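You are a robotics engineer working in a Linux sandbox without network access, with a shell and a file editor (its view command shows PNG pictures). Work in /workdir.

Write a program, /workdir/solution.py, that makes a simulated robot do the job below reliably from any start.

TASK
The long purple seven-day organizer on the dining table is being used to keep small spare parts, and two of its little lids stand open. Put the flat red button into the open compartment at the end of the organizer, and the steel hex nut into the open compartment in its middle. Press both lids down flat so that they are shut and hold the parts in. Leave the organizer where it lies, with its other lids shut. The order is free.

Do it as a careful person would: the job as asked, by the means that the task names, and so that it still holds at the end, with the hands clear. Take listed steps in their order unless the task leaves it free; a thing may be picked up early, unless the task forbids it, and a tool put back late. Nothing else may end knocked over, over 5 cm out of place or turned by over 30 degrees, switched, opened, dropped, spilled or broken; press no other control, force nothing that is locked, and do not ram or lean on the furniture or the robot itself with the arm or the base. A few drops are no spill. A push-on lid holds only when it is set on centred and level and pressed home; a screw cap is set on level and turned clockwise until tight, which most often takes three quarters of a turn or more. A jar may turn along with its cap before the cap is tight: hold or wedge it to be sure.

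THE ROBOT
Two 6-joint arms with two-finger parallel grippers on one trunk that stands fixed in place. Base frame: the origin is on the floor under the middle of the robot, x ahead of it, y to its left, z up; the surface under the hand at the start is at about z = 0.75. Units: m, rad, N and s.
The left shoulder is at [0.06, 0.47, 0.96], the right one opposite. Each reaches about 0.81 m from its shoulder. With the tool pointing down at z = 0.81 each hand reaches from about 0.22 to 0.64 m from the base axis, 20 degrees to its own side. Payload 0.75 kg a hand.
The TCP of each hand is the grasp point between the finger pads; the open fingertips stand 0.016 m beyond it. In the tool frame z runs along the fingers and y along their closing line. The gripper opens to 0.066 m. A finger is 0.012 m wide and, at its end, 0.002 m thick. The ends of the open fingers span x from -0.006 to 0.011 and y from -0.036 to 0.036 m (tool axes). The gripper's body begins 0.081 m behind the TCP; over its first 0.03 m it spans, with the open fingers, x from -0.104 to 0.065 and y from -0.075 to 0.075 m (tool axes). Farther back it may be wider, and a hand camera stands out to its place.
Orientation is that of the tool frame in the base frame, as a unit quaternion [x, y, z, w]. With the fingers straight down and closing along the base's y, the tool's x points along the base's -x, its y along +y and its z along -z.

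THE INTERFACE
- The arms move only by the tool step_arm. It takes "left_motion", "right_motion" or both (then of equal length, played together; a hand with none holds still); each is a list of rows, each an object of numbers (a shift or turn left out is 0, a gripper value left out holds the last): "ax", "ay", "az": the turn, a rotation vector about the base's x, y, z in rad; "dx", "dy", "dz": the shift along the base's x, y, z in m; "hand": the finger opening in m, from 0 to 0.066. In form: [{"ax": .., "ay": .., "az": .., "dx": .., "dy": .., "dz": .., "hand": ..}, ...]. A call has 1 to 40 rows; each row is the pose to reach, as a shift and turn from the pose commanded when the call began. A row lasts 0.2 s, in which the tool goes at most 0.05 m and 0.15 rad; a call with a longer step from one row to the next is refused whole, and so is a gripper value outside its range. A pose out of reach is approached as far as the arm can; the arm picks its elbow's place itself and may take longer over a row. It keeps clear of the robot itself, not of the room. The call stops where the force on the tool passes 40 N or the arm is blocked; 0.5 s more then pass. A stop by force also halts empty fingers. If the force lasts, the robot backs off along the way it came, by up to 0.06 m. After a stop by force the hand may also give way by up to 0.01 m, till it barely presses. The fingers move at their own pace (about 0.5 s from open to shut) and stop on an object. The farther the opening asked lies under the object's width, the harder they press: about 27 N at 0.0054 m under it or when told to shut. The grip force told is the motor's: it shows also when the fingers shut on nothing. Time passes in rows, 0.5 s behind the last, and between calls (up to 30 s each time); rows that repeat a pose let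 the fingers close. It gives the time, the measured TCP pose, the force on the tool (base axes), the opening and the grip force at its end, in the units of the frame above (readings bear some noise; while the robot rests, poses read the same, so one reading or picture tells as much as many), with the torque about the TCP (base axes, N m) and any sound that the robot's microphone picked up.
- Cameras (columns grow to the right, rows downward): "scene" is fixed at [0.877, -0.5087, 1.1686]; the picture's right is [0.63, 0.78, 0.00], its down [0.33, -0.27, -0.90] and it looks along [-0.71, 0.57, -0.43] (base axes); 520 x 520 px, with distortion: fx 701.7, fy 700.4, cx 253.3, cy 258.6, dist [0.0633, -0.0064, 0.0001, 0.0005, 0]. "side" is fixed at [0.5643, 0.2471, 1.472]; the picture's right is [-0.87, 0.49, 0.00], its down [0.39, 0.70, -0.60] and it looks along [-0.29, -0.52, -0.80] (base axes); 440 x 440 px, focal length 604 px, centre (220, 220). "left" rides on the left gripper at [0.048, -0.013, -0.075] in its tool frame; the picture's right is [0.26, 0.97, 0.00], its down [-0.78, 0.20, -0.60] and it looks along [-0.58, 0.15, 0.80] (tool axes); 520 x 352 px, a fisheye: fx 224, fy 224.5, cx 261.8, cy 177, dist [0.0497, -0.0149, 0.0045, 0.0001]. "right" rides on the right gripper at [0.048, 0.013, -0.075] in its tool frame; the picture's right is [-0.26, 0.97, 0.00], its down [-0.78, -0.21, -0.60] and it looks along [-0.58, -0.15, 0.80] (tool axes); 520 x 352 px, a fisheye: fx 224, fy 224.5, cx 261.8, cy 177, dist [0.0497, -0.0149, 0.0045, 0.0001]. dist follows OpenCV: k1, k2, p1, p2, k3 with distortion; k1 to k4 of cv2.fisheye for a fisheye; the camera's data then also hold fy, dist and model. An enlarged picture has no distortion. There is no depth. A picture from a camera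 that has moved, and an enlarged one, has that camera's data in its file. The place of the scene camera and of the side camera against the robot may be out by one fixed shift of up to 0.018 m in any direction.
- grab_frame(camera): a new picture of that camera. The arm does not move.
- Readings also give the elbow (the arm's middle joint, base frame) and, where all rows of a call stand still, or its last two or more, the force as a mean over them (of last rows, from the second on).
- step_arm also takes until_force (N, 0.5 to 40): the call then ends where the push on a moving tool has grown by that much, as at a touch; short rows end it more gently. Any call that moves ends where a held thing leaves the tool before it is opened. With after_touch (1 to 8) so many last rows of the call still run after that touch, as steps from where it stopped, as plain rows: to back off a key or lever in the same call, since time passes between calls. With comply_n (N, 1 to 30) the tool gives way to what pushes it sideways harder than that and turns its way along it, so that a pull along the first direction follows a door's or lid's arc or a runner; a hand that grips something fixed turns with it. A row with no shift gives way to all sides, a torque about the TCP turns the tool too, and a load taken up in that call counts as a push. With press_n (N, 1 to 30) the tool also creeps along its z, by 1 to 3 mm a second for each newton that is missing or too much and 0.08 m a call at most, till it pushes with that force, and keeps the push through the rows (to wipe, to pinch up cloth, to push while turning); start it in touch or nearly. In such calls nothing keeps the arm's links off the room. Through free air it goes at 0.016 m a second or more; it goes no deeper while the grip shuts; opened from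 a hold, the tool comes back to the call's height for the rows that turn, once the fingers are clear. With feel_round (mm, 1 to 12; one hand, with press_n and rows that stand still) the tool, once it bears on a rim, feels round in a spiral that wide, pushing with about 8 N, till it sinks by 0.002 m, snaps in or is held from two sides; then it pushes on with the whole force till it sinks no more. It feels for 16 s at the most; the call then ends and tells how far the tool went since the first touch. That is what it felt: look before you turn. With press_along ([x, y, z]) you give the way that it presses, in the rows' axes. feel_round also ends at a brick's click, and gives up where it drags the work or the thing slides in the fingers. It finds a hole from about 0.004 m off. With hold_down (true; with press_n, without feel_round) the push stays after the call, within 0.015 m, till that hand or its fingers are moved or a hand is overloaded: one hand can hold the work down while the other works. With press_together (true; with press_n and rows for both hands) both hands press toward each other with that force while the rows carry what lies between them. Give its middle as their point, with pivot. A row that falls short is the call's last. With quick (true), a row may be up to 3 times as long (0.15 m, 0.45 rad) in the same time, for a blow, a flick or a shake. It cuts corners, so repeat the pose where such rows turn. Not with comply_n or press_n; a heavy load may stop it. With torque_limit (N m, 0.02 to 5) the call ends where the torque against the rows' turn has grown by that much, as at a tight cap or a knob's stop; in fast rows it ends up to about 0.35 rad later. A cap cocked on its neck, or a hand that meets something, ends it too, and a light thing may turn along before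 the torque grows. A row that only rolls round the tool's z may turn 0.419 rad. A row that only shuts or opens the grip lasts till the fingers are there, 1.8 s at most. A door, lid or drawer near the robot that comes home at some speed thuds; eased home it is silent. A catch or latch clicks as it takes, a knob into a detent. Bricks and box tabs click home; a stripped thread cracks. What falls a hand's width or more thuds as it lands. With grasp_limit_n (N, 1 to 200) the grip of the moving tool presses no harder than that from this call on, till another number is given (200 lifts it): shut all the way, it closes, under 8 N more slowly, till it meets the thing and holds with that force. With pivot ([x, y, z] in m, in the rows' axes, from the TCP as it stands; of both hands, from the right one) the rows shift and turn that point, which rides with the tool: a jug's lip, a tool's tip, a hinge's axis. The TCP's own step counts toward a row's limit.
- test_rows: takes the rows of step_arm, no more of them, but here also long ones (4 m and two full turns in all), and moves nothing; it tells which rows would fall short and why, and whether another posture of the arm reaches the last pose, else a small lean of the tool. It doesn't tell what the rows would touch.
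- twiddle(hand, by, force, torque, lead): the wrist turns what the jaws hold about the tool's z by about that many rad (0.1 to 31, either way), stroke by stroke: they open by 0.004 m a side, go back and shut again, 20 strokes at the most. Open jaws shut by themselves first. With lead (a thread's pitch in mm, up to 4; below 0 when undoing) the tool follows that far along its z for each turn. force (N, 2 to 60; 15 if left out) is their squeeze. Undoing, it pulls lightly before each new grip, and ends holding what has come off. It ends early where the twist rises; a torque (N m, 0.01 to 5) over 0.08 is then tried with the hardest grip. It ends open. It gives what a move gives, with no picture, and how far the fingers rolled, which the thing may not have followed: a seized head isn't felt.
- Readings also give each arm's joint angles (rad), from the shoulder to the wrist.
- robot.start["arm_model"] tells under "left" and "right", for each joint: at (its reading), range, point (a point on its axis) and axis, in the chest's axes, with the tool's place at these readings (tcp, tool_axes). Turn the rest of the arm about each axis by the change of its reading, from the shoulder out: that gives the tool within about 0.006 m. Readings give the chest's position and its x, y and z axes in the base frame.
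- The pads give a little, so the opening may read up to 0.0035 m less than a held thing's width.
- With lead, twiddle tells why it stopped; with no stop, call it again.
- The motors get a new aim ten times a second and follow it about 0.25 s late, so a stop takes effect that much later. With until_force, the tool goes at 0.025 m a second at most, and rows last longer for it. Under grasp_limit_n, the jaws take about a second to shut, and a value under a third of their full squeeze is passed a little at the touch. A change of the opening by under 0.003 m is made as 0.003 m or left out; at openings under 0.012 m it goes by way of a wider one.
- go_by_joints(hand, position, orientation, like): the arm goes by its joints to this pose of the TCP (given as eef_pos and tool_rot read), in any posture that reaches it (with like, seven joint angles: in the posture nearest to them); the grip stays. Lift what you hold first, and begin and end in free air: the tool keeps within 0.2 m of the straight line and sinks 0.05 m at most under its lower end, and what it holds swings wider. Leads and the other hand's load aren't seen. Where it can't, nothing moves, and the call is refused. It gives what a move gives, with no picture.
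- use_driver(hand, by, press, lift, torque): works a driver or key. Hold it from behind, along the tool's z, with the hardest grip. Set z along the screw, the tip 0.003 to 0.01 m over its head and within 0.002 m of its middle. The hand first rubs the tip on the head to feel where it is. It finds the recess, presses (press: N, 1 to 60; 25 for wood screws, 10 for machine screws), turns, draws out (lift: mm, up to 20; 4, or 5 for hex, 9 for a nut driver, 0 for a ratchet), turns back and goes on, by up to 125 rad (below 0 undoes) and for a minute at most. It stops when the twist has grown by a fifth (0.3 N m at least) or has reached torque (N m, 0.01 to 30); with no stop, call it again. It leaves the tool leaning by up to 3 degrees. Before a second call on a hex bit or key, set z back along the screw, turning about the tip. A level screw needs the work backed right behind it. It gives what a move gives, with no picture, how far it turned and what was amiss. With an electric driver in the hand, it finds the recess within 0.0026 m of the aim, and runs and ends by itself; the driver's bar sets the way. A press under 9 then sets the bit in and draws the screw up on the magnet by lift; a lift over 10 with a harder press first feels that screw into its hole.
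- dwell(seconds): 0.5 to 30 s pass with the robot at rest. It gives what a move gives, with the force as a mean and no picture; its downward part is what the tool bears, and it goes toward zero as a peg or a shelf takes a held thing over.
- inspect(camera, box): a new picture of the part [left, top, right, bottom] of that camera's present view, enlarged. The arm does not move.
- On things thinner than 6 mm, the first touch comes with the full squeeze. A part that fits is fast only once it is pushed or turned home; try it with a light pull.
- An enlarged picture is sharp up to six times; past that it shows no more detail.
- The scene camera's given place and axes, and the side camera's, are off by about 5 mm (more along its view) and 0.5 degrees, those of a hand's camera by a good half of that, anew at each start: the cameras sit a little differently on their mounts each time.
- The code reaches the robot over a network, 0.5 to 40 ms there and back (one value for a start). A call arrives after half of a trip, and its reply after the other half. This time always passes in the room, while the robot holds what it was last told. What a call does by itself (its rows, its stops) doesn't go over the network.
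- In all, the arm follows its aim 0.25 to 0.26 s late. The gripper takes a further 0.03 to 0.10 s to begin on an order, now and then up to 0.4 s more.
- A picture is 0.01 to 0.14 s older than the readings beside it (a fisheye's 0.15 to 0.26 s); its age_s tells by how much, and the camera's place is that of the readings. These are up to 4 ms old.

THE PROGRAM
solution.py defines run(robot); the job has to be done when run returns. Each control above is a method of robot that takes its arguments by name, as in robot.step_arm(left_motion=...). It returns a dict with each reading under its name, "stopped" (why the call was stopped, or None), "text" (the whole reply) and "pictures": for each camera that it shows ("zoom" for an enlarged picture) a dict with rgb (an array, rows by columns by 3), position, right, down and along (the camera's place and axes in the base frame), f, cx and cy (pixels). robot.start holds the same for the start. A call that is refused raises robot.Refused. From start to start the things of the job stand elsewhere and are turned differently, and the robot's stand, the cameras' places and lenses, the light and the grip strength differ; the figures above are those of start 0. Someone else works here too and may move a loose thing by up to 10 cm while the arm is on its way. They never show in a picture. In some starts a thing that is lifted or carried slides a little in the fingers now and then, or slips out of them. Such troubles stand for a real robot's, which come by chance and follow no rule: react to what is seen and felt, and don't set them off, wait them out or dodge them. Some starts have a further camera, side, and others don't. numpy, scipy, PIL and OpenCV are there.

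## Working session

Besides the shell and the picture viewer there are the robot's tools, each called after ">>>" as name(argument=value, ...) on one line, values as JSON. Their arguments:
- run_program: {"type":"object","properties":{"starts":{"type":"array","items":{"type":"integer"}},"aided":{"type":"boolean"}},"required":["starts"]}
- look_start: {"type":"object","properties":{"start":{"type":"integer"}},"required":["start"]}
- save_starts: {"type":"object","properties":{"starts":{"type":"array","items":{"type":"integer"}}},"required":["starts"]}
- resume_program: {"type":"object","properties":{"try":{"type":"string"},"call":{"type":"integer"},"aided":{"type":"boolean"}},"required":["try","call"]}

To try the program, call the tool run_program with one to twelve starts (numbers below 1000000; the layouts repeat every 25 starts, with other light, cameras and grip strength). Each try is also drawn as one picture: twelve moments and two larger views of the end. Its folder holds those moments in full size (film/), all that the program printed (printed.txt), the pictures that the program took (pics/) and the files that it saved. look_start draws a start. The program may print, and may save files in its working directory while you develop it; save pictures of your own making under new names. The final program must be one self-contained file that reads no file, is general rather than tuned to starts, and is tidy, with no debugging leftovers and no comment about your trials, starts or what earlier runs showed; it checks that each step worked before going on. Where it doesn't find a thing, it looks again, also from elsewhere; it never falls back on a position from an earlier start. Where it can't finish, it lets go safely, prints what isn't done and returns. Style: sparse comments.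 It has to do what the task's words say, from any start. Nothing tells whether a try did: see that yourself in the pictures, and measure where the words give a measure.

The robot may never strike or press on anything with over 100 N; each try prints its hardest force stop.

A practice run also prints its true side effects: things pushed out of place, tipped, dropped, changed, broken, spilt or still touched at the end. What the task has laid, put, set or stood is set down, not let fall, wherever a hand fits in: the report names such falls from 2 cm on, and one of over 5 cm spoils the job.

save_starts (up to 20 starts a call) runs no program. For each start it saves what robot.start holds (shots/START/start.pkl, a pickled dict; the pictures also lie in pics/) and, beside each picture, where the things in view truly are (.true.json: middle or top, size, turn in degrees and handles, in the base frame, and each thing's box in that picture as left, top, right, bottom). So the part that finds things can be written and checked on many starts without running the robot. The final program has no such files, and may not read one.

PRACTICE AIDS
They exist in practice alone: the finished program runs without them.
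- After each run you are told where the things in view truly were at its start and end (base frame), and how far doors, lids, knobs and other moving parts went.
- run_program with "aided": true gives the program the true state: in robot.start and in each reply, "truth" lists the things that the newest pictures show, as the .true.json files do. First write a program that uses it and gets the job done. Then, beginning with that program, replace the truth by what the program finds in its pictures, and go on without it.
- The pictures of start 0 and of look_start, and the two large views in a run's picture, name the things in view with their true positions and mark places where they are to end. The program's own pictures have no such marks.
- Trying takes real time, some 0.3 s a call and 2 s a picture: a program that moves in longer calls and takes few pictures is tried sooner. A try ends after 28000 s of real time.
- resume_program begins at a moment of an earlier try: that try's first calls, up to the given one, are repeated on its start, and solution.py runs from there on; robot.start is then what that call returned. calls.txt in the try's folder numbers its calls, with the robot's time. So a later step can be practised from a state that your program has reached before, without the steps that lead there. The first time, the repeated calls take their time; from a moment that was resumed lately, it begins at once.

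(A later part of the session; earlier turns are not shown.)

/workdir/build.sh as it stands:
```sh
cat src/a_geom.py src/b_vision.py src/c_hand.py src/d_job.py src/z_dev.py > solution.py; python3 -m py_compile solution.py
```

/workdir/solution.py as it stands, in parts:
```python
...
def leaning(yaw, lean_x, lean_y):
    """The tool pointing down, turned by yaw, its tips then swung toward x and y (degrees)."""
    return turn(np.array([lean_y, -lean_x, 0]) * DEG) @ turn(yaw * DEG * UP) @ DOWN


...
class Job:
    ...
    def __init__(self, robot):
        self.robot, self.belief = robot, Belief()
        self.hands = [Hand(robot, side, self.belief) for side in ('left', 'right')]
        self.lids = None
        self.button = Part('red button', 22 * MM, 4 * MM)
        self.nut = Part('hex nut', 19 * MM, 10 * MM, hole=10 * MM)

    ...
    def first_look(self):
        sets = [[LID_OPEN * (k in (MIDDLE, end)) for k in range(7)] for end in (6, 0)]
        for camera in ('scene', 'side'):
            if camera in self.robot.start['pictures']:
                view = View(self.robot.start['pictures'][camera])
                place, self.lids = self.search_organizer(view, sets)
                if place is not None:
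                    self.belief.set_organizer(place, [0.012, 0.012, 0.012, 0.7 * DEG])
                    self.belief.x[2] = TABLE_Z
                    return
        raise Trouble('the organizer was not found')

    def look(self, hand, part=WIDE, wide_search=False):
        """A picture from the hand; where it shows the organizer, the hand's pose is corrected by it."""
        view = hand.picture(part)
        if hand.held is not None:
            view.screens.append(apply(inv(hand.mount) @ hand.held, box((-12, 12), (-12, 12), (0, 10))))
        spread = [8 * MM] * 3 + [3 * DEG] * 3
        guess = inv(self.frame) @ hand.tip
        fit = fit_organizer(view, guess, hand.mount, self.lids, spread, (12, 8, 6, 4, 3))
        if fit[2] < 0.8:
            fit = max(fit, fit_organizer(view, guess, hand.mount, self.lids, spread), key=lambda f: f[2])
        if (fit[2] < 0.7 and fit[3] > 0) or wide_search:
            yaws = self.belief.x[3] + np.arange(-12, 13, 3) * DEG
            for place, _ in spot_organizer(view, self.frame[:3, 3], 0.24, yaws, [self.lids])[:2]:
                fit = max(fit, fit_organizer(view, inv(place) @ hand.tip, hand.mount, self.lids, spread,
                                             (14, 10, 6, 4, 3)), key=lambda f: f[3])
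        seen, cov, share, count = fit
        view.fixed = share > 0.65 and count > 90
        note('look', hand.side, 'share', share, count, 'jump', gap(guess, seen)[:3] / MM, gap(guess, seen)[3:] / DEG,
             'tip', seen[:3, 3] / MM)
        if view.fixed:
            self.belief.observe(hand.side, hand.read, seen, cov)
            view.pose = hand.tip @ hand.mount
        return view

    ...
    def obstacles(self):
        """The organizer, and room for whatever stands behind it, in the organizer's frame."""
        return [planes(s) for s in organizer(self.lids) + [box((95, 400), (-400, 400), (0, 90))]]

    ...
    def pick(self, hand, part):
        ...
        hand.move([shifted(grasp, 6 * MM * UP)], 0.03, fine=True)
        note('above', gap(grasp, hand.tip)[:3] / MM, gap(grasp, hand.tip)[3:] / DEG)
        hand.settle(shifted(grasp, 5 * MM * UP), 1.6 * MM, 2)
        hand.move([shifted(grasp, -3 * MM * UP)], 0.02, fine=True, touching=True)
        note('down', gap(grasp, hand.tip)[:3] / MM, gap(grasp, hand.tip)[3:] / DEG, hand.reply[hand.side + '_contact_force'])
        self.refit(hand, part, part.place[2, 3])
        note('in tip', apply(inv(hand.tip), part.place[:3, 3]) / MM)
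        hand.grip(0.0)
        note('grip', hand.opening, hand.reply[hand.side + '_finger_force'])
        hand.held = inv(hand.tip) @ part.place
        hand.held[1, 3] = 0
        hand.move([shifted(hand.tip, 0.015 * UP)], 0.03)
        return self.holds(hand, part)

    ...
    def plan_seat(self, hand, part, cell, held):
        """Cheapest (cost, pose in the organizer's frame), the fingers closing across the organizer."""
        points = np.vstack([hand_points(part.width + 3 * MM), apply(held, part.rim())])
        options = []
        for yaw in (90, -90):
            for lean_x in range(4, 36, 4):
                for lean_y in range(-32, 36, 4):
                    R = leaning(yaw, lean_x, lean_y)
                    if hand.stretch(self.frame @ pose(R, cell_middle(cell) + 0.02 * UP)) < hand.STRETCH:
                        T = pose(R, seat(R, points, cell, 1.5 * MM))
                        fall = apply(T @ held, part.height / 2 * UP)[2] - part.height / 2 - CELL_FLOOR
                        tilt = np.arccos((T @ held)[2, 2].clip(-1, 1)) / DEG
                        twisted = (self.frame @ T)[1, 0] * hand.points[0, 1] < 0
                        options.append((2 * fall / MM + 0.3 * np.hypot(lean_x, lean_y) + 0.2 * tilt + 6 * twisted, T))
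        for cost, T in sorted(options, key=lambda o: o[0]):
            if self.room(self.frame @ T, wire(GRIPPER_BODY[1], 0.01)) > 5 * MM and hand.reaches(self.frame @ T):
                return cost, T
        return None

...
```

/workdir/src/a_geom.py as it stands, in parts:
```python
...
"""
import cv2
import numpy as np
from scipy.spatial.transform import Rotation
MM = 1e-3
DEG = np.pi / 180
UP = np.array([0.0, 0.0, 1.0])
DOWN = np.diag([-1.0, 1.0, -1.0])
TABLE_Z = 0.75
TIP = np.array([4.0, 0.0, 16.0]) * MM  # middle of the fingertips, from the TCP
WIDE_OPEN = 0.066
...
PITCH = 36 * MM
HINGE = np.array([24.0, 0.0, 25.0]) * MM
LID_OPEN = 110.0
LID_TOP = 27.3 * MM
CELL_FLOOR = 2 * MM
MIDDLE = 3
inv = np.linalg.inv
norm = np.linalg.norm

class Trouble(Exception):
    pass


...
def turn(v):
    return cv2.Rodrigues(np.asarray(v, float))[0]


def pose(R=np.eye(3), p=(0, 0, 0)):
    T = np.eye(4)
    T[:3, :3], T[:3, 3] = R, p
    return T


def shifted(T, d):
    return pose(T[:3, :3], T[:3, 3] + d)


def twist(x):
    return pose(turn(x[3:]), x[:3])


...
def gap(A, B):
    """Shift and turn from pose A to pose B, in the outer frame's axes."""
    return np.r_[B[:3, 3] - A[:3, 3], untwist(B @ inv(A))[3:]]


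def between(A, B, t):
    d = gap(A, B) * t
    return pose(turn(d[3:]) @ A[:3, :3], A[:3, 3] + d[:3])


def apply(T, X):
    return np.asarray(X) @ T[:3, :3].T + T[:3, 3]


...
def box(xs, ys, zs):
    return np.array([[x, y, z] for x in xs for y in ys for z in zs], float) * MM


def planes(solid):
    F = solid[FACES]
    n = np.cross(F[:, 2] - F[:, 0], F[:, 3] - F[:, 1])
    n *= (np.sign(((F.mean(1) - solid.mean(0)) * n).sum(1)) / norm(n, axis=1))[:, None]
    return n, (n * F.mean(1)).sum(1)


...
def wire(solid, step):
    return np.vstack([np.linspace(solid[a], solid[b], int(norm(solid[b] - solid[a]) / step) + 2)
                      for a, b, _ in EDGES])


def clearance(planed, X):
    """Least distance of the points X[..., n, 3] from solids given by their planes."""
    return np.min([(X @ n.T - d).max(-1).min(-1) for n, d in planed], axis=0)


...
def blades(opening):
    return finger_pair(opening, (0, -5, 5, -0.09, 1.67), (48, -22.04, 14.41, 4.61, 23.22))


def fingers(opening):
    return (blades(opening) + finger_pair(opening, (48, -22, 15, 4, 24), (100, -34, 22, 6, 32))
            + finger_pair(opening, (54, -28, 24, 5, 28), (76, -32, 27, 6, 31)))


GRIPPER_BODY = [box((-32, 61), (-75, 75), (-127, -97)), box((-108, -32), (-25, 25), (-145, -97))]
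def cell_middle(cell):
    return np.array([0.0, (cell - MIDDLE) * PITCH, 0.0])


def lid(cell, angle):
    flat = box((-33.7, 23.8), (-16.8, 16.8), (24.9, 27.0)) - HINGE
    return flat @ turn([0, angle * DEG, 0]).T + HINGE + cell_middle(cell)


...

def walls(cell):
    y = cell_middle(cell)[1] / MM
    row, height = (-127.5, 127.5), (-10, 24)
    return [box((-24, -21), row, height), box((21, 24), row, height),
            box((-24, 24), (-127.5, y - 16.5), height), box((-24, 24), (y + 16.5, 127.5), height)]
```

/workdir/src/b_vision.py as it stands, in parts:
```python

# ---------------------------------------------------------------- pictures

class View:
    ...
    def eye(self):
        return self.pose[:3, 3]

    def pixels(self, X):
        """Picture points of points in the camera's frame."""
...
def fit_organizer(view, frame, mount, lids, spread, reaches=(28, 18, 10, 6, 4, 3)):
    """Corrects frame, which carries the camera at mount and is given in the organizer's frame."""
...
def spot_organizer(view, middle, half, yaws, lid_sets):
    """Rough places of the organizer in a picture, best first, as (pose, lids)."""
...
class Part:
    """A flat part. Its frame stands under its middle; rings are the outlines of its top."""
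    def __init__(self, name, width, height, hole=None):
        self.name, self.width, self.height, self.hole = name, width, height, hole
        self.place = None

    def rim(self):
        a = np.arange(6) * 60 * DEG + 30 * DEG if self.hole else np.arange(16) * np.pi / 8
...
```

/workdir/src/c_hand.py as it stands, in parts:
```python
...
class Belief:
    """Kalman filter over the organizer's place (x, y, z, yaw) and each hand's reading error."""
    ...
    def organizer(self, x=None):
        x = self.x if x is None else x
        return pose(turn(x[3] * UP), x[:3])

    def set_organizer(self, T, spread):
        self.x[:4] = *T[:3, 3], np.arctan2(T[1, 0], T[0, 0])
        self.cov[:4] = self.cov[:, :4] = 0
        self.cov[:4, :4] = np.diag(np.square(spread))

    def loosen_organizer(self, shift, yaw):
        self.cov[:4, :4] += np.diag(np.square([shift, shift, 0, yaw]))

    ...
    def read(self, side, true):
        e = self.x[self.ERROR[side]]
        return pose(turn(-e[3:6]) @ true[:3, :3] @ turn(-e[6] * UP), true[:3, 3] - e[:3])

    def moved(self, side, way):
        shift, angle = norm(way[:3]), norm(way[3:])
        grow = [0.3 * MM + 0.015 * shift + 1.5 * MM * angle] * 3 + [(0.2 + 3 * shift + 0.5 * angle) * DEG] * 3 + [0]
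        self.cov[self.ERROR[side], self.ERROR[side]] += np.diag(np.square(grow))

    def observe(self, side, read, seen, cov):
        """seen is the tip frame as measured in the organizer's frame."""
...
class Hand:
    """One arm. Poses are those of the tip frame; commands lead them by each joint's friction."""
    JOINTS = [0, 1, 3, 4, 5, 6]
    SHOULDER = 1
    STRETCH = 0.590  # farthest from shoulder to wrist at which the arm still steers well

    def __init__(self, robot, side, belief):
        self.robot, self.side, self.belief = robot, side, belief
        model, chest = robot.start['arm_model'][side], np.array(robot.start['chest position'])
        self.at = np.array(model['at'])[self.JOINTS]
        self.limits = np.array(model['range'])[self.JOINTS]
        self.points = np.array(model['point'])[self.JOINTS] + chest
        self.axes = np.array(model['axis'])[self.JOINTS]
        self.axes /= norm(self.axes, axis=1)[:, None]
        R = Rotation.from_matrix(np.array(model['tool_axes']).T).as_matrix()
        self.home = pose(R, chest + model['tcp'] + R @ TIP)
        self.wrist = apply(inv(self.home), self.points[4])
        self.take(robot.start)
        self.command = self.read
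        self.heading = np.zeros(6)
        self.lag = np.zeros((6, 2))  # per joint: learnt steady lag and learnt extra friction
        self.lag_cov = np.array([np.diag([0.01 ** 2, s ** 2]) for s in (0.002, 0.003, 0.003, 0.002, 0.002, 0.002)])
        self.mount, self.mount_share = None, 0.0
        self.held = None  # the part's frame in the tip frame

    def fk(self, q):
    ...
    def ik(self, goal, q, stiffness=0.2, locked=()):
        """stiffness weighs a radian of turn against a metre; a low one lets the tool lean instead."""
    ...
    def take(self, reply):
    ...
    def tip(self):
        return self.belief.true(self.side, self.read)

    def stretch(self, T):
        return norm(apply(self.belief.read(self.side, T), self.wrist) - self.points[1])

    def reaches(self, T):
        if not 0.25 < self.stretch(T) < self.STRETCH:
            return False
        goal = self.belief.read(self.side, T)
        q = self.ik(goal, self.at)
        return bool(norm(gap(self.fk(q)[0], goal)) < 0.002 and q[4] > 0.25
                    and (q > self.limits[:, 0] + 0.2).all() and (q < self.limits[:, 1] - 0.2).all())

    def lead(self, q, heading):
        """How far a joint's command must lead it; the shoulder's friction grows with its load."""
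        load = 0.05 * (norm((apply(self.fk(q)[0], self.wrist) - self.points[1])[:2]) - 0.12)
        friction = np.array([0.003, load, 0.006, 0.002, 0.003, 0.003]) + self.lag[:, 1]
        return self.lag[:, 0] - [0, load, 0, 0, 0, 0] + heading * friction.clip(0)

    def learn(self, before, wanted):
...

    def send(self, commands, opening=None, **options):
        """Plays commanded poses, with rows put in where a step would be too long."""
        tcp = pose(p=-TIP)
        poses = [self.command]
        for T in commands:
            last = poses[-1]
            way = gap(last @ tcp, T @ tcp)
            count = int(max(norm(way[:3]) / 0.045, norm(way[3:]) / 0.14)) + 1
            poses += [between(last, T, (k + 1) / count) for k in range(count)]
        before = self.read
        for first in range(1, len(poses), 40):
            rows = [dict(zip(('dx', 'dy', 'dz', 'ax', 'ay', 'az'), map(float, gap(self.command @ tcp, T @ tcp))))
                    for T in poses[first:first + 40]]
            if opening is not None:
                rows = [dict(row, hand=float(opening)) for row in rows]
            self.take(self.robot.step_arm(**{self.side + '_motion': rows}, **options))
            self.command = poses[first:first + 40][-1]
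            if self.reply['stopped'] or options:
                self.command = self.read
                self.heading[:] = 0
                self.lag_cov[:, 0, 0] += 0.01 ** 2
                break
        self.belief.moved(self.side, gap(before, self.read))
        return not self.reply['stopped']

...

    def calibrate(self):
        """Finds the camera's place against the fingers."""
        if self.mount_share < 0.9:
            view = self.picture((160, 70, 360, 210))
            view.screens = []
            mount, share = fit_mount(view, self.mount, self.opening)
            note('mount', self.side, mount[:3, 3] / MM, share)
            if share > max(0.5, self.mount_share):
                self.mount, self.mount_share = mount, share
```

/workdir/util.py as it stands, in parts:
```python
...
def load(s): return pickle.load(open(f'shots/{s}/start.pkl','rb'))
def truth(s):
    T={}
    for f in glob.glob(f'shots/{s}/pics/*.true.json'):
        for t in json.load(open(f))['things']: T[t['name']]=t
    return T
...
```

```bash
cd /workdir && cp -r src src_v1 && python3 - <<'E'
import re
def sub(path, old, new):
    s=open(path).read(); assert s.count(old)==1, (path, old, s.count(old)); open(path,'w').write(s.replace(old,new))
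sub('src/a_geom.py', '''def walls(cell):
    y = cell_middle(cell)[1] / MM
    row, height = (-127.5, 127.5), (-10, 24)
    return [box((-24, -21), row, height), box((21, 24), row, height),
            box((-24, 24), (-127.5, y - 16.5), height), box((-24, 24), (y + 16.5, 127.5), height)]
''', '''def walls():
    return ([box((x, x + 3), (-127.5, 127.5), (-10, 24)) for x in (-24, 21)]
            + [box((-24, 24), (y - 1.5, y + 1.5), (-10, 24)) for y in range(-126, 127, 36)])
''')
sub('src/a_geom.py', '''class Trouble(Exception):
    pass
''', '''class Trouble(Exception):
    """A step did not work; it may be tried again."""
''')
sub('src/c_hand.py', '''    STRETCH = 0.590  # farthest from shoulder to wrist at which the arm still steers well
''', '''    STRETCH = 0.590  # farthest from shoulder to wrist at which the arm still steers well
    STIFFNESS = np.array([250, 250, 250, 100, 100, 100])  # N m / rad
''')
sub('src/c_hand.py', '''        self.held = None  # the part's frame in the tip frame
''', '''        self.part, self.held = None, None  # the part in the fingers, and its pose in the tip frame
        self.clicked = False
''')
s=open('src/c_hand.py').read()
a=s.index('    def send(self'); b=s.index('    def calibrate')
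s=s[:a]+'''    def call(self, control, **arguments):
        reply = getattr(self.robot, control)(**arguments)
        self.clicked |= 'click' in str(reply.get('heard'))
        return reply

    def send(self, commands, opening=None):
        """Plays commanded poses, with rows put in where a step would be too long."""
        tcp = pose(p=-TIP)
        poses = [self.command]
        for T in commands:
            last = poses[-1]
            way = gap(last @ tcp, T @ tcp)
            count = int(max(norm(way[:3]) / 0.045, norm(way[3:]) / 0.14)) + 1
            poses += [between(last, T, (k + 1) / count) for k in range(count)]
        for first in range(1, len(poses), 40):
            before, batch = self.read, poses[first:first + 40]
            rows = [dict(zip(('dx', 'dy', 'dz', 'ax', 'ay', 'az'), map(float, gap(self.command @ tcp, T @ tcp))))
                    for T in batch]
            if opening is not None:
                rows = [dict(row, hand=float(opening)) for row in rows]
            self.take(self.call('step_arm', **{self.side + '_motion': rows}))
            self.belief.moved(self.side, gap(before, self.read))
            self.command = batch[-1]
            if self.reply['stopped']:
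                self.command = self.read
                self.heading[:] = 0
                self.lag_cov[:, 0, 0] += 0.01 ** 2
                raise Trouble(f'the {self.side} arm was stopped: {self.reply["stopped"]}')

    def move(self, goals, speed=0.1, opening=None, fine=False, touching=False):
        """Straight moves through the goals. A fine move leans the tool a little rather than reverse the shoulder."""
        path, last = [], self.read
        for goal in goals:
            goal = self.belief.read(self.side, goal)
            way = gap(last, goal)
            count = int(max(norm(way[:3]) / (0.2 * speed), norm(way[3:]) / 0.11)) + 1
            path += [between(last, goal, (k + 1) / count) for k in range(count)]
            last = goal
        q, anchor, before, commands = self.q, self.q.copy(), self.q, []
        for T in path:
            ahead = self.ik(T, q, 0.03 if fine else 0.2)
            if fine and -0.02 < (ahead - q)[self.SHOULDER] * self.heading[self.SHOULDER] < 0:
                ahead = self.ik(T, q, 0.03, [self.SHOULDER])
            q = ahead
            turned = np.abs(q - anchor) > 0.0006
            self.heading[turned], anchor[turned] = np.sign(q - anchor)[turned], q[turned]
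            commands.append(self.fk(q + self.lead(q, self.heading))[0])
        self.send(commands + commands[-1:] * 2, opening)
        note('move', self.side, len(commands), 'miss', gap(goals[-1], self.tip)[:3] / MM, 'lag', (self.ik(self.command, self.q) - self.q) / MM, 'F', self.reply[self.side + '_contact_force'], 'st', self.stretch(self.tip), level=1)
        if not touching:
            self.learn(before, q)

    def settle(self, goal, tolerance, tries=2):
        for _ in range(tries):
            if norm(gap(self.tip, goal)[:3]) > tolerance:
                self.move([goal], 0.03, fine=True)

    def rise(self, height, opening=None):
        self.move([shifted(self.tip, height * UP)], 0.04, opening)

    def bear_down(self, q, force):
        """Each joint leads its angle in q by its share of a downward force, so that the tips don't drag."""
        torque = -force * self.fk(q)[1][2]
        self.heading = np.where(np.abs(torque) > 0.05 * force, np.sign(torque), self.heading)
        self.send([self.fk(q + self.lead(q, self.heading) + torque / self.STIFFNESS)[0]] * 3)
        note('bear', force, 'dq', (self.q - q) / MM, 'lag', (self.ik(self.command, self.q) - self.q) / MM, 'off', gap(self.fk(q)[0], self.read)[:3] / MM, self.reply[self.side + '_contact_force'], self.reply[self.side + '_moment'], self.clicked)

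    def grip(self, opening):
        self.send([self.command] * 4, opening)

    def picture(self, region=None):
        if region is None:
            view = View(self.call('grab_frame', camera=self.side)['pictures'][self.side])
        else:
            view = View(self.call('inspect', camera=self.side, box=[int(v) for v in region])['pictures']['zoom'])
        if self.mount is None:
            self.mount = inv(self.read) @ view.pose
        note('pic', region, gap(self.read @ self.mount, view.pose)[3:] / DEG, view.lens['f'], view.lens['cx'], view.lens['cy'], level=2)
        view.pose = self.tip @ self.mount
        view.screens = [apply(inv(self.mount), f) for f in fingers(self.opening)]
        return view

'''+s[b:]
open('src/c_hand.py','w').write(s)
sub('src/b_vision.py','''        self.place = None

    def rim''','''        self.place, self.cell = None, None

    def rim''')
E
cat > src/z_dev.py <<'E'



import pickle, time, traceback
np.set_printoptions(precision=1, suppress=True, linewidth=200)
CALLS = []
NOTES = []
def note(*a, level=0):
    NOTES.append(' '.join([f'{"  " * level}[{len(CALLS)}]'] + [str(round(float(x), 4 if abs(x) < 0.1 else 3 if abs(x) < 1 else 2)) if isinstance(x, (float, np.floating)) else ' '.join(str(x).split()).replace('[ ', '[') for x in a]))
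class Spy:
    def __init__(s, robot): s.robot = robot; s.start = robot.start; s.Refused = robot.Refused
    def __getattr__(s, name):
        def call(**k):
            r = getattr(s.robot, name)(**k); CALLS.append((name, k, r))
            if r.get('stopped'): note('STOPPED', r['stopped'])
            if r.get('heard'): note('HEARD', r['heard'])
            return r
        return call
_run = run
def run(robot):
    try: _run(Spy(robot))
    except Exception: print(traceback.format_exc()); note('CRASH', traceback.format_exc())
    if getattr(robot, 'replay', None) is not True:
        pickle.dump((robot.start, CALLS), open('log.pkl', 'wb'))
        open('notes.txt', 'w').write('\n'.join(NOTES) + '\n')
E
cat > src/d_job.py <<'E'

# ---------------------------------------------------------------- the job

def leaning(yaw, lean_x, lean_y):
    """The tool pointing down, turned by yaw, its tips then swung toward x and y (degrees)."""
    return turn(np.array([lean_y, -lean_x, 0]) * DEG) @ turn(yaw * DEG * UP) @ DOWN


def at_height(T, z):
    return shifted(T, (z - T[2, 3]) * UP)


def hand_points(opening, part=None, held=None):
    points = [wire(s, 1.5 * MM) for s in blades(opening)]
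    points += [wire(s, 12 * MM) for s in fingers(opening)[2:] + GRIPPER_BODY]
    return np.vstack(points + ([apply(held, part.rim())] if part else []))


def seat(R, points, cell, spare=1.5 * MM):
    """Lowest pose of the tips, in the organizer's frame, that keeps the points off the cell's walls."""
    P = points @ R.T
    for z in np.arange(CELL_FLOOR + 0.5 * MM - P[:, 2].min(), 0.1, 0.5 * MM):
        height = P[:, 2] + z
        sunk, beside = P[height < 24.5 * MM], P[height < LID_TOP + 0.5 * MM]
        if not len(sunk):
            return None
        by_lid = (height < 0.082) & (np.abs(P[:, 1]) < 0.025)
        lid_room = 23.5 * MM + (height[by_lid] - HINGE[2]).clip(0) * np.tan((LID_OPEN - 90) * DEG) - P[by_lid, 0]
        low = np.array([-21 * MM - sunk[:, 0].min(),
                        max(-16.5 * MM - sunk[:, 1].min(), -19.2 * MM - beside[:, 1].min())])
        high = np.array([min(21 * MM - sunk[:, 0].max(), lid_room.min()),
                         min(16.5 * MM - sunk[:, 1].max(), 19.2 * MM - beside[:, 1].max())])
        if (high - low).min() >= 2 * spare:
            return pose(R, cell_middle(cell) + np.r_[(low + high) / 2, z])


class Job:
    WIDE = (130, 0, 400, 270)
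    CLOSE = (190, 50, 330, 190)
    CARRY = 25 * MM
    FRONT = -70 * MM  # a lane along the organizer's front

    def __init__(self, robot):
        self.robot, self.belief = robot, Belief()
        self.hands = [Hand(robot, side, self.belief) for side in ('left', 'right')]
        self.lids = None
        self.button = Part('red button', 22 * MM, 4 * MM)
        self.nut = Part('hex nut', 19 * MM, 10 * MM, hole=10 * MM)

    @property
    def frame(self):
        return self.belief.organizer()

    def local(self, T):
        return inv(self.frame) @ T

    def cell_under(self, place):
        x, y, _ = self.local(place)[:3, 3]
        cell = round(y / PITCH) + MIDDLE
        return cell if -34 * MM < x < 24 * MM and 0 <= cell < 7 else None

    # -- looking

    def search_organizer(self, view, lid_sets):
        best = (250, None, None)
        for place, lids in spot_organizer(view, np.array([0.48, 0, TABLE_Z]), 0.4, np.arange(0, 360, 6) * DEG, lid_sets):
            seen, _, share, count = fit_organizer(view, np.eye(4), inv(place) @ view.pose, lids,
                                                  [0.02, 0.02, 0.01, 0.02, 0.02, 0.1], (10, 6, 4, 3))
            if share > 0.7 and count > best[0]:
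                best = (count, place @ inv(seen), lids)
        return best[1:]

    def overviews(self):
        fixed = [camera for camera in ('scene', 'side') if camera in self.robot.start['pictures']]
        for camera in fixed:
            yield View(self.robot.grab_frame(camera=camera)['pictures'][camera])
        for hand in self.hands:
            self.park(hand)
        for camera in fixed:
            yield View(self.robot.grab_frame(camera=camera)['pictures'][camera])
        for hand in self.hands:
            self.use(hand)
            for x, y, lean in ((0.42, 0.1, 20), (0.45, 0.25, 20), (0.40, 0.0, 30)):
                hand.move([pose(leaning(0, lean, 0), (x, hand.outward * y, TABLE_Z + 0.22))], opening=WIDE_OPEN)
                hand.calibrate()
                yield hand.picture()

    def find_organizer(self):
        sets = [self.lids] if self.lids else [[LID_OPEN * (k in (MIDDLE, end)) for k in range(7)] for end in (6, 0)]
        for view in self.overviews():
            place, lids = self.search_organizer(view, sets)
            if place is not None:
                self.belief.set_organizer(at_height(place, TABLE_Z), [0.012, 0.012, 0.012, 0.7 * DEG])
                self.lids = lids
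                return
        raise Trouble('the organizer was not found')

    def look(self, hand, region=WIDE, needed=False):
        """A picture from the hand; where it shows the organizer, the hand's pose is corrected by it."""
        view = hand.picture(region)
        screens = list(view.screens)
        if hand.part:
            view.screens.append(apply(inv(hand.mount) @ hand.held, box((-12, 12), (-12, 12), (0, 10))))
        spread, guess = [8 * MM] * 3 + [3 * DEG] * 3, self.local(hand.tip)
        fit = fit_organizer(view, guess, hand.mount, self.lids, spread, (12, 8, 6, 4, 3))
        if fit[2] < 0.8:
            fit = max(fit, fit_organizer(view, guess, hand.mount, self.lids, spread), key=lambda f: f[2])
        if region is None:
            yaws = self.belief.x[3] + np.arange(-30, 31, 3) * DEG
            for place, _ in spot_organizer(view, self.frame[:3, 3], 0.26, yaws, [self.lids])[:2]:
                other = fit_organizer(view, inv(place) @ hand.tip, hand.mount, self.lids, spread, (14, 10, 6, 4, 3))
                if other[2] > fit[2] + 0.04 and other[3] > 150:
                    fit = other
        seen, cov, share, count = fit
        note('look', hand.side, 'share', share, count, 'jump', gap(guess, seen)[:3] / MM, gap(guess, seen)[3:] / DEG, 'tip', seen[:3, 3] / MM)
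        view.screens = screens
        if share > 0.65 and count > 90:
            self.belief.observe(hand.side, hand.read, seen, cov)
            view.pose = hand.tip @ hand.mount
        elif needed and region:
            return self.look(hand, None, needed)
        elif needed:
            raise Trouble('the organizer was not seen where it was expected')
        return view

    def find(self, part, view, middle, half):
        """The part's pose on the level square about middle, or None."""
        spread = [3 * MM, 3 * MM, 3 * MM, 1e-4, 1e-4, 0.15 if part.hole else 1e-4]
        cover = [apply(self.frame, s) for s in walls() + organizer(self.lids)[1:]]
        for score, place in part.spot(view, middle, half):
            place, share, count = part.fit(view, place, spread, cover)
            note('find', part.name, score, share, count, self.local(place)[:3, 3] / MM)
            if score > 0.1 and share > 0.7 and count > 30:
                return place
        return None

    def search(self, hand, part, view):
        """Looks for the part on the table and on the lids, making sure of it in an enlarged picture."""
        for level, half in ((0, 0.34), (LID_TOP, 0.14)):
            for _, place in part.spot(view, apply(self.frame, level * UP), half)[:3]:
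                if level and self.cell_under(place) is None:
                    continue
                centre = view.pixels(apply(inv(view.pose), place[:3, 3])).clip(40, np.array(view.rgb.shape[1::-1]) - 40)
                place = self.find(part, hand.picture(np.r_[centre - 40, centre + 40]), place[:3, 3], 0.012)
                if place is not None:
                    return place
        return None

    def survey(self, part):
        """Looks for the part from one place after another."""
        last = self.local(part.place)[1, 3] if part.place is not None else cell_middle(part.cell)[1] - 0.05
        part.place = None
        spots = [(-0.05, last, 0), (-0.05, last - 0.15, 0), (-0.05, last + 0.15, 0), (0.03, last, 0),
                 (0.03, last - 0.1, 70), (0.03, last + 0.1, -70), (-0.13, last, 0)]
        for x, y, yaw in spots:
            spot = apply(self.frame, [x, y, 0.17])
            hand = min(self.hands, key=lambda h: norm(spot - h.points[1]))
            goal = self.least_lean(hand, spot, yaw)[0]
            if hand.reaches(goal):
                self.travel(hand, goal, WIDE_OPEN)
                hand.calibrate()
                part.place = self.search(hand, part, self.look(hand, None, needed=x < 0))
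                if part.place is not None:
                    return True
        return False

    # -- moving

    def obstacles(self):
        """The organizer, and room for whatever stands behind it, in the organizer's frame."""
        return [planes(s) for s in organizer(self.lids) + [box((95, 400), (-400, 400), (0, 90))]]

    def room(self, T, points, obstacles=None):
        return clearance(obstacles or self.obstacles(), apply(self.local(T), points))

    def travel(self, hand, goal, opening=None, speed=0.12):
        """To the goal by the lowest way that is free; a part is carried low."""
        self.use(hand)
        start, obstacles = hand.tip, self.obstacles()
        points = hand_points(max(hand.opening, opening or 0), hand.part, hand.held)
        need = min(12 * MM, 0.7 * self.room(start, points), 0.7 * self.room(goal, points))
        levels = np.r_[[self.CARRY, 0.038] if hand.part else [], np.arange(0.045, 0.16, 0.015)] + self.frame[2, 3]
        for level, detour in itertools.product(levels, (False, True)):
            ends = [at_height(T, max(level, T[2, 3])) for T in (start, goal)]
            lane = [shifted(T, min(0, self.FRONT - self.local(T)[0, 3]) * self.frame[:3, 0]) for T in ends] * detour
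            way = [start]
            for T in [ends[0], *lane, ends[1], goal]:
                way += [T] * (T is goal or norm(gap(way[-1], T)) > 1e-4)
            if all(self.room(between(A, B, t), points, obstacles) > need
                   for A, B in zip(way, way[1:]) for t in np.linspace(0, 1, 16)):
                break
        note('travel', hand.side, (level - self.frame[2, 3]) / MM, detour, need / MM, level=1)
        hand.move(way[1:], speed, opening)

    def park(self, hand):
        goal = pose(DOWN, (0.30, hand.outward * 0.33, TABLE_Z + 0.22))
        if norm(gap(hand.tip, goal)[:3]) > 0.04:
            low = max(0, TABLE_Z + 0.11 - hand.tip[2, 3])
            hand.move([shifted(hand.tip, low * UP), goal], 0.12)

    def use(self, hand):
        for other in self.hands:
            if other is not hand:
                self.park(other)

    def least_lean(self, hand, spot, yaw=0):
        """A pose of the tips at spot that leans away from the shoulder no more than the reach asks."""
        out = (spot - hand.points[1])[:2]
        for lean in range(0, 56, 2):
            T = pose(self.frame[:3, :3] @ leaning(yaw, *(lean * self.frame[:2, :2].T @ out / norm(out))), spot)
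            if hand.stretch(T) < hand.STRETCH - 2 * MM:
                break
        return T, lean

    # -- picking

    def plan_grasp(self, hand, part, place):
        """Cheapest (cost, pose, opening) with both fingertips level on the surface beside the part."""
        own = np.arctan2(place[1, 0], place[0, 0]) / DEG + 30 if part.hole else 0
        out = place[:2, 3] - hand.points[1, :2]
        outward = np.arctan2(out[1], out[0]) / DEG
        options = []
        for yaw in own + np.arange(0, 360, 60 if part.hole else 15):
            twisted = abs((yaw - outward + 180) % 360 - 180)
            for lean in range(0, 44, 4):
                R = turn(yaw * DEG * UP) @ leaning(0, lean, 0)
                low = np.array([5 * MM, 0, 0]) @ R.T
                T = pose(R, place[:3, 3] - [*(low[:2] * min(1, lean / 30)), low[2]])
                if twisted < 130 and max(hand.stretch(shifted(T, z * UP)) for z in (0, 0.05)) < hand.STRETCH:
                    options += [(lean + 0.1 * twisted + extra, T, part.width + gape * MM, spare * MM)
                                for gape, spare, extra in ((14, 4, 0), (8, 4, 12), (8, 1.5, 40), (8, -0.5, 80))]
        obstacles, points = self.obstacles(), {}
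        for cost, T, opening, spare in sorted(options, key=lambda o: o[0]):
            P = points.setdefault(opening, hand_points(opening))
            P = P[apply(T, P)[:, 2] > place[2, 3] + 7 * MM]
            if all(self.room(shifted(T, z * UP), P, obstacles) > spare for z in (0, 0.012, 0.025, 0.05)) \
                    and hand.reaches(T):
                return cost, T, opening
        return None

    def refit(self, hand, part):
        place = self.find(part, hand.picture(self.CLOSE), part.place[:3, 3], 0.02)
        if place is None:
            raise Trouble(f'the {part.name} is not where it was seen')
        part.place = place

    def pick(self, hand, part):
        def plan():
            found = self.plan_grasp(hand, part, part.place)
            if found is None:
                raise Trouble(f'the {hand.side} hand cannot get at the {part.name}')
            return found[1:]

        grasp, opening = plan()
        self.travel(hand, shifted(grasp, 0.05 * UP), opening)
        hand.calibrate()
        self.look(hand)
        self.refit(hand, part)
        grasp, opening = plan()
        offset = grasp[:3, 3] - part.place[:3, 3]
        hand.move([shifted(grasp, 0.045 * UP), shifted(grasp, 0.018 * UP)], 0.05, opening)
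        self.look(hand)
        self.refit(hand, part)
        for _ in range(3):
            grasp = pose(grasp[:3, :3], part.place[:3, 3] + offset)
            if norm(gap(hand.tip, grasp)[:2]) > 8 * MM:
                hand.move([at_height(hand.tip, grasp[2, 3] + 0.018), shifted(grasp, 0.018 * UP)], 0.04)
            hand.move([shifted(grasp, 6 * MM * UP)], 0.03, fine=True)
            hand.settle(shifted(grasp, 5 * MM * UP), 1.6 * MM)
            hand.move([shifted(grasp, -3 * MM * UP)], 0.02, fine=True, touching=True)
            self.refit(hand, part)
            miss = hand.tip[:3, 3] - part.place[:3, 3] - offset
            if miss[2] > 1 * MM:
                hand.bear_down(hand.q, 4)
                self.refit(hand, part)
                miss = hand.tip[:3, 3] - part.place[:3, 3] - offset
            note('down', miss / MM, 'in tip', apply(inv(hand.tip), part.place[:3, 3]) / MM)
            if norm(miss[:2]) < 3.5 * MM and miss[2] < part.height / 2:
                break
        hand.grip(0.0)
        note('grip', hand.opening, hand.reply[hand.side + '_finger_force'])
        hand.part, hand.held = part, inv(hand.tip) @ part.place
        hand.held[:3, 3] -= apply(hand.held, part.height / 2 * UP) * [0, 1, 0]
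        hand.rise(0.015)
        self.check_hold(hand)

    def check_hold(self, hand):
        """Measures how the part sits in the fingers, where it may have slid."""
        part = hand.part
        if hand.opening < part.width - 6 * MM:
            raise Trouble(f'the {part.name} is not in the fingers')
        view, best = hand.picture(self.CLOSE), (hand.held, 0.6)
        slides = sorted(itertools.product((0, -3, 3, -6, 6), (0, 3, 6, -3), (0, -4, 4)), key=norm)
        for x, z, pitch in slides:
            guess = hand.tip @ twist(np.array([x * MM, 0, z * MM, 0, pitch * 5 * DEG, 0])) @ hand.held
            place, share, count = part.fit(view, guess, [2 * MM] * 3 + [0.07, 0.07, 0.15 if part.hole else 1e-4])
            held = inv(hand.tip) @ place
            if share > best[1] and count > 20 and abs(apply(held, part.height / 2 * UP)[1]) < 2.5 * MM:
                best = (held, share)
            if best[1] > 0.8:
                break
        hand.held = best[0]
        part.place = hand.tip @ hand.held
        note('held', hand.opening, best[1], (x, z, pitch), hand.held[:3, 3] / MM, hand.held[:3, 2] / DEG)

    # -- placing

    def plan_seat(self, hand, part, held):
        """Cheapest (cost, pose in the organizer's frame), the fingers closing across the organizer."""
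        points = hand_points(part.width + 3 * MM, part, held)
        options = []
        for yaw, lean_x, lean_y in itertools.product((90, -90), range(-4, 40, 4), range(-36, 40, 4)):
            R = leaning(yaw, lean_x, lean_y)
            if hand.stretch(self.frame @ pose(R, cell_middle(part.cell) + 0.02 * UP)) < hand.STRETCH:
                T = seat(R, points, part.cell)
                if T is not None:
                    fall = apply(T @ held, part.height / 2 * UP)[2] - part.height / 2 - CELL_FLOOR
                    tilt = np.arccos((T @ held)[2, 2].clip(-1, 1)) / DEG
                    twisted = (self.frame @ T)[1, 0] * hand.outward < 0
                    options.append((2 * fall / MM + 40 * (fall > 17 * MM) + 0.3 * np.hypot(lean_x, lean_y)
                                    + 0.2 * tilt + 6 * twisted + 6 * (lean_x < 4), T))
        body = np.vstack([wire(s, 0.01) for s in GRIPPER_BODY])
        for cost, T in sorted(options, key=lambda o: o[0]):
            if self.room(self.frame @ T, body) > 8 * MM and apply(T, body)[:, 2].min() > 0.03 \
                    and hand.reaches(self.frame @ T):
                return cost, T
        return None

    def plan_both(self, hand, part, place):
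        grasp = self.plan_grasp(hand, part, place)
        placing = grasp and self.plan_seat(hand, part, inv(grasp[1]) @ place)
        return grasp[0] + placing[0] if placing else np.inf

    def put(self, hand, part):
        def aim(R, height):
            """The pose over the seat with the lowest point at this height, or the seat itself."""
            points = hand_points(part.width + 3 * MM, part, hand.held)
            T = seat(R, points, part.cell)
            if T is None:
                raise Trouble(f'the {part.name} does not fit in as it is held')
            return self.frame @ at_height(T, max(T[2, 3], height - (points @ R.T)[:, 2].min()))

        plan = self.plan_seat(hand, part, hand.held)
        if plan is None:
            raise Trouble(f'the {hand.side} hand cannot reach the compartment')
        R = plan[1][:3, :3]
        note('seat', plan[1][:3, 3] / MM, R[:, 2] / DEG)
        for _ in range(3):
            before = self.frame
            self.travel(hand, shifted(aim(R, self.CARRY), self.FRONT * self.frame[:3, 0]), speed=0.08)
            self.look(hand, None, needed=True)
            self.check_hold(hand)
            if norm(gap(before, self.frame)[:3]) < 0.02:
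                break
        over = aim(R, LID_TOP + 9 * MM)
        hand.move([shifted(over, -0.058 * self.frame[:3, 0])], 0.04)
        self.look(hand, needed=True)
        over = aim(R, LID_TOP + 9 * MM)
        hand.move([shifted(over, -0.045 * self.frame[:3, 0]), over], 0.05)
        for height, tolerance in ((LID_TOP + 3 * MM, 1.5 * MM), (21 * MM, 1.2 * MM), (0, None)):
            for _ in range(3):
                self.look(hand, needed=True)
                self.check_hold(hand)
                goal = aim(self.local(hand.tip)[:3, :3], height)
                miss = gap(hand.tip, goal)[:3]
                note('step', height / MM, miss / MM)
                if norm(miss[:2]) > 0.015:
                    raise Trouble('the organizer has moved')
                if height > LID_TOP or norm(miss[:2]) < 2.5 * MM:
                    break
                hand.move([at_height(goal, hand.tip[2, 3])], 0.02, fine=True, touching=not tolerance)
            hand.move([goal], 0.025, fine=True, touching=not tolerance)
            if tolerance:
                hand.settle(goal, tolerance)
        self.look(hand, needed=True)
        self.check_hold(hand)
        x, y, z = self.local(part.place)[:3, 3] - cell_middle(part.cell)
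        note('part at', np.array([x, y, z]) / MM, 'miss', gap(goal, hand.tip)[:3] / MM)
        if abs(x) > 13 * MM or abs(y) > 8 * MM or z > 23 * MM:
            raise Trouble(f'the {part.name} did not go down into the compartment')
        hand.grip(part.width + 3 * MM)
        hand.part = None
        hand.move([shifted(hand.tip, d * UP) for d in (0.004, 0.035)], 0.03)

    def is_inside(self, hand, part):
        middle = cell_middle(part.cell) + CELL_FLOOR * UP
        for again in (False, True):
            if again:
                self.travel(hand, self.least_lean(hand, apply(self.frame, middle + [0.045, 0, 0.11]))[0], WIDE_OPEN)
            view = self.look(hand, needed=True)
            place = self.find(part, view, apply(self.frame, middle), 0.014)
            if place is not None and self.cell_under(place) == part.cell:
                return True
        return False

    def set_down(self, hand, place):
        """Sets the held part level on the table."""
        part, goal = hand.part, place @ inv(hand.held)
        self.travel(hand, shifted(goal, 0.02 * UP), speed=0.08)
        self.look(hand)
        hand.move([shifted(goal, 6 * MM * UP)], 0.03, fine=True)
        hand.move([shifted(goal, -3 * MM * UP)], 0.02, fine=True, touching=True)
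        hand.grip(part.width + 12 * MM)
        hand.part, part.place = None, place
        hand.rise(0.05)

    def free_places(self, hand):
        """Level poses in front of the organizer at which the hand can set its part down."""
        other = self.nut if hand.part is self.button else self.button
        points, obstacles = hand_points(hand.part.width + 12 * MM), self.obstacles()
        for x, y, yaw in itertools.product((-0.08, -0.11, -0.14), np.arange(-0.12, 0.13, 0.04), range(0, 360, 20)):
            place = self.frame @ pose(turn(yaw * DEG * UP), (x, y, 0))
            goal = place @ inv(hand.held)
            if place[0, 3] > 0.37 and (other.place is None or norm((other.place - place)[:2, 3]) > 0.06) \
                    and goal[0, 0] < -0.3 and self.room(goal, points, obstacles) > 0.012:
                yield place, goal

    def put_back(self, hand, taker=None):
        """Sets the held part down close by, or else where the taker reaches it well."""
        def cost(option):
            place, goal = option
            if taker is None:
                return norm(gap(hand.tip, goal) * [1, 1, 1, 0.1, 0.1, 0.1])
            return max(norm((place[:3, 3] - h.points[1])[:2]) for h in self.hands) + 0.01 * norm(gap(hand.tip, goal))

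        for place, goal in sorted(self.free_places(hand), key=cost):
            if hand.reaches(shifted(goal, 0.03 * UP)) and (not taker or self.plan_both(taker, hand.part, place) < np.inf):
                return self.set_down(hand, place)
        raise Trouble(f'there is no place to set the {hand.part.name} down')

    def recover(self):
        """Frees the hands after a step has failed: a held part is set down, and they rise."""
        for hand in self.hands:
            hand.send([hand.command])
            if hand.part and hand.opening < hand.part.width - 6 * MM:
                hand.part.place, hand.part = hand.tip @ hand.held, None
            if hand.part:
                if self.cell_under(hand.tip) is not None:
                    hand.rise(max(0, 0.038 - self.local(hand.tip)[2, 3]))
                self.put_back(hand)
            elif self.local(hand.tip)[2, 3] < 0.09:
                hand.rise(0.1 - self.local(hand.tip)[2, 3])

    def stow(self, part):
        """One go at getting the part into its compartment; True once it is there."""
        if not self.survey(part):
            raise Trouble(f'the {part.name} was not found')
        if self.cell_under(part.place) == part.cell:
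            return True
        costs = [self.plan_both(hand, part, part.place) for hand in self.hands]
        note('costs', part.name, np.array(costs))
        if min(costs) == np.inf:
            hand, taker = sorted(self.hands, key=lambda h: (self.plan_grasp(h, part, part.place) or [np.inf])[0])
            self.pick(hand, part)
            self.put_back(hand, taker)
            return False
        hand = self.hands[int(np.argmin(costs))]
        self.pick(hand, part)
        self.put(hand, part)
        return self.is_inside(hand, part) or not self.survey(part)

    # -- lids

    def finger_at(self, hand, cell, x, z, R=None):
        """The shut fingers with their lowest corner at x and z, over the middle line of the cell's lid."""
        corner = apply(self.frame, cell_middle(cell) + [x, 0, z])
        if R is None:
            R = self.least_lean(hand, corner + 6 * MM * self.frame[:3, 0])[0][:3, :3]
        P = np.vstack(blades(0)) @ R.T
        return pose(R, corner - P[np.argmin(P @ (UP + 0.15 * self.frame[:3, 0]))])

    def on_arc(self, hand, cell, angle, R=None):
        a, radius = angle * DEG, 44 * MM
        x, _, z = HINGE + [-radius * np.cos(a) + 2.3 * MM * np.sin(a), 0, radius * np.sin(a) + 2.3 * MM * np.cos(a)]
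        return self.finger_at(hand, cell, x, z, R)

    def shut(self, cell):
        """Draws the lid over with the shut fingers and presses it until it clicks."""
        hand = min(self.hands, key=lambda h: norm(apply(self.frame, cell_middle(cell)) - h.points[1]))
        self.lids[cell] = LID_OPEN
        hand.clicked = False
        points = hand_points(0)

        def behind():
            for x in np.arange(0.046, 0.08, 0.002):
                T = self.finger_at(hand, cell, x, 0.064)
                if self.room(T, points, [planes(lid(cell, LID_OPEN))]) > 7 * MM:
                    break
            return T

        self.travel(hand, shifted(behind(), 0.035 * UP), 0.0)
        self.look(hand, None, needed=True)
        self.travel(hand, shifted(behind(), 0.03 * UP), speed=0.05)
        self.look(hand)
        hand.move([behind()], 0.04)
        self.look(hand)
        note('lid', hand.side, behind()[:3, 2] / DEG)
        hand.move([self.finger_at(hand, cell, 0.035, 0.064)]
                  + [self.on_arc(hand, cell, a) for a in (70, 60, 50, 40, 30, 20)], 0.04, touching=True)
        self.lids[cell] = 18
        self.look(hand, needed=True)
        goal = self.on_arc(hand, cell, 8)
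        hand.move([goal], 0.03)
        hand.settle(goal, 1.2 * MM)
        self.lids[cell] = 6
        self.look(hand, needed=True)
        goal = self.on_arc(hand, cell, 0, hand.tip[:3, :3])
        hand.move([goal], 0.02, fine=True, touching=True)
        note('touch', gap(goal, hand.tip)[:3] / MM)
        self.lids[cell] = 0
        q = hand.q
        for force in range(4, 44, 4):
            hand.bear_down(q, force)
            if hand.clicked:
                break
        self.look(hand)
        note('pressed', gap(goal, hand.tip)[:3] / MM)
        self.belief.loosen_organizer(2 * MM, 0.5 * DEG)
        hand.rise(0.05)
        self.look(hand)
        return hand.clicked

    def attempt(self, step, argument, tries):
        for _ in range(tries):
            try:
                if step(argument):
                    return True
            except Trouble as trouble:
                print('Trying again:', trouble)
                self.recover()
        return False

    def run(self):
        self.find_organizer()
        self.nut.cell, self.button.cell = MIDDLE, 6 if self.lids[6] else 0
        for part in (self.button, self.nut):
            if not self.attempt(self.stow, part, 8):
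                print(f'Not done: the {part.name} is not in its compartment.')
            elif not self.attempt(self.shut, part.cell, 3):
                print(f'Not done: the lid over the {part.name} has not clicked shut.')
        for hand in self.hands:
            self.park(hand)


def run(robot):
    Job(robot).run()
E
python3 - <<'E'
def sub(path, old, new):
    s=open(path).read(); assert s.count(old)==1, (path, old, s.count(old)); open(path,'w').write(s.replace(old,new))
sub('/workdir/src/a_geom.py','import cv2\n','import itertools\n\nimport cv2\n')
sub('/workdir/src/c_hand.py',"        self.robot, self.side, self.belief = robot, side, belief\n","        self.robot, self.side, self.belief = robot, side, belief\n        self.outward = 1 if side == 'left' else -1\n")
E
sh build.sh; cat dry.py
```

```text
# kinematic stand-in: catches plain errors before a real try
import sys; from util import *
import solution as S
from solution import *
def dry(s):
    st=load(s);T=truth(s)
    class R: start=st; Refused=Exception
    J=Job(R); o=T['evening pill organizer']['centre']; J.belief.set_organizer(pose(p=[o[0],o[1],.75]),[.01]*4); J.lids=[0,0,0,110,0,0,110]
    out=f'{s}'
    for P,n,cell in((J.nut,'hex nut',3),(J.button,'lost button',6)):
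        c=T[n]['centre']; P.place=pose(turn(T[n]['yaw']*DEG*UP),[c[0],c[1],.75])
        for h in J.hands:
            g=J.plan_grasp(h,P); p=g and J.plan_seat(h,P,cell,inv(g[1])@P.place)
            if p: out+=f' | {n[0]} {h.side[0]} g{g[0]:.0f} lean{np.arccos(-g[1][2,2])/DEG:.0f} s{p[0]:.0f} lean{np.arcsin(p[1][:2,2])/DEG} fall{(p[1]@inv(g[1])@P.place)[2,3]/MM-2:.0f}'
        out+=' lid'+str([J.lid_pose(h,cell,110,0.008)[1] for h in J.hands])
    print(out)
for s in range(15): dry(s)
```

```bash
cd /workdir && cat > dry.py <<'E'
import sys,time; from util import *
from solution import *
def dry(s):
    st=load(s);T=truth(s); t0=time.time()
    class R: start=st; Refused=Exception
    J=Job(R); o=T['evening pill organizer']['centre']; J.belief.set_organizer(pose(p=[o[0],o[1],.75]),[.01]*4); J.lids=[0,0,0,110,0,0,110]
    J.nut.cell,J.button.cell=3,6
    out=f'{s} {o[:2]}'
    for P,n in((J.button,'lost button'),(J.nut,'hex nut')):
        c=T[n]['centre']; P.place=pose(turn(T[n]['yaw']*DEG*UP),[c[0],c[1],.75]); ok=False
        for h in J.hands:
            g=J.plan_grasp(h,P,P.place); p=g and J.plan_seat(h,P,inv(g[1])@P.place)
            if p: ok=True; out+=f' | {n[0]} {h.side[0]} g{g[0]:.0f} lean{np.arccos(-g[1][2,2])/DEG:.0f} s{p[0]:.0f} lean{np.arcsin(p[1][:2,2])/DEG} fall{(p[1]@inv(g[1])@P.place)[2,3]/MM-2:.0f}'
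        if not ok:
            h,t=J.hands[::-1]; g=J.plan_grasp(h,P,P.place); h.part=P; h.held=inv(g[1])@P.place; h.read=g[1]
            J.set_down=lambda h,pl: print('   relay',pl[:3,3]/MM,J.plan_both(t,P,pl)); J.put_back(h,t); h.part=None
        J.lids[P.cell]=0
    print(out,f'{time.time()-t0:.0f}s')
for s in map(int,sys.argv[1:]): dry(s)
E
python3 dry.py 0 1 2 3 4 5 6 7 8 9 10 11 12 13 14
```

```text
0 [0.51, -0.155] | l l g8 lean8 s97 lean[ 22.7 -30.9] fall19 | l r g1 lean0 s32 lean[12.   7.9] fall13 | h r g2 lean0 s17 lean[4. 0.] fall7 1s
1 [0.46, -0.131] | l l g0 lean0 s38 lean[ 11.8 -15.9] fall14 | l r g24 lean24 s29 lean[8. 8.] fall11 | h r g3 lean0 s17 lean[4. 0.] fall7 1s
2 [0.46, -0.122] | l l g0 lean0 s35 lean[ 11.9 -11.9] fall13 | l r g4 lean4 s29 lean[8. 8.] fall12 | h r g0 lean0 s17 lean[4. 0.] fall7 1s
3 [0.46, -0.207] | l r g1 lean0 s24 lean[4. 0.] fall11 | h r g4 lean0 s17 lean[4. 0.] fall7 1s
4 [0.51, -0.188] | l r g9 lean8 s26 lean[4. 8.] fall11 | h r g1 lean0 s17 lean[4. 0.] fall7 1s
5 [0.46, -0.103] | l l g0 lean0 s32 lean[12.  -7.9] fall13 | l r g32 lean32 s33 lean[ 7.9 15.9] fall12 | h r g3 lean0 s17 lean[4. 0.] fall7 1s
6 [0.51, -0.073] | l l g1 lean0 s35 lean[ 11.9 -11.9] fall13 | l r g16 lean16 s90 lean[19.2 27.4] fall18 | h r g2 lean0 s22 lean[8. 8.] fall8 1s
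   relay [420. -35. 750.] 53.601747017684445
7 [0.56, 0.045] | l l g5 lean4 s26 lean[8. 0.] fall11 1s
8 [0.46, -0.094] | l l g0 lean0 s30 lean[ 8. -8.] fall12 | l r g32 lean32 s33 lean[ 7.9 15.9] fall12 | h r g25 lean24 s19 lean[4. 0.] fall7 1s
9 [0.51, -0.124] | l l g16 lean16 s45 lean[ 15.4 -27.6] fall16 | l r g1 lean0 s42 lean[11.8 19.8] fall15 | h r g1 lean0 s17 lean[4. 0.] fall7 1s
10 [0.51, -0.09] | l l g4 lean4 s37 lean[ 11.8 -15.9] fall14 | l r g25 lean24 s43 lean[15.4 27.6] fall15 | h r g5 lean0 s18 lean[4. 4.] fall8 1s
11 [0.499, -0.09] | l l g18 lean16 s34 lean[ 11.8 -15.9] fall13 | l r g14 lean12 s43 lean[15.5 23.7] fall15 | h r g1 lean0 s18 lean[4. 4.] fall8 1s
12 [0.46, -0.137] | l l g0 lean0 s40 lean[  7.8 -19.9] fall15 | l r g0 lean0 s28 lean[8. 4.] fall12 | h r g1 lean0 s17 lean[4. 0.] fall7 1s
13 [0.483, -0.09] | l l g0 lean0 s33 lean[  7.9 -12. ] fall13 | l r g20 lean20 s36 lean[11.8 19.8] fall13 | h r g1 lean0 s17 lean[4. 0.] fall7 1s
   relay [420. -33. 750.] 58.07587814774076
14 [0.56, 0.047] | l l g0 lean0 s25 lean[ 4. -4.] fall11 1s
```

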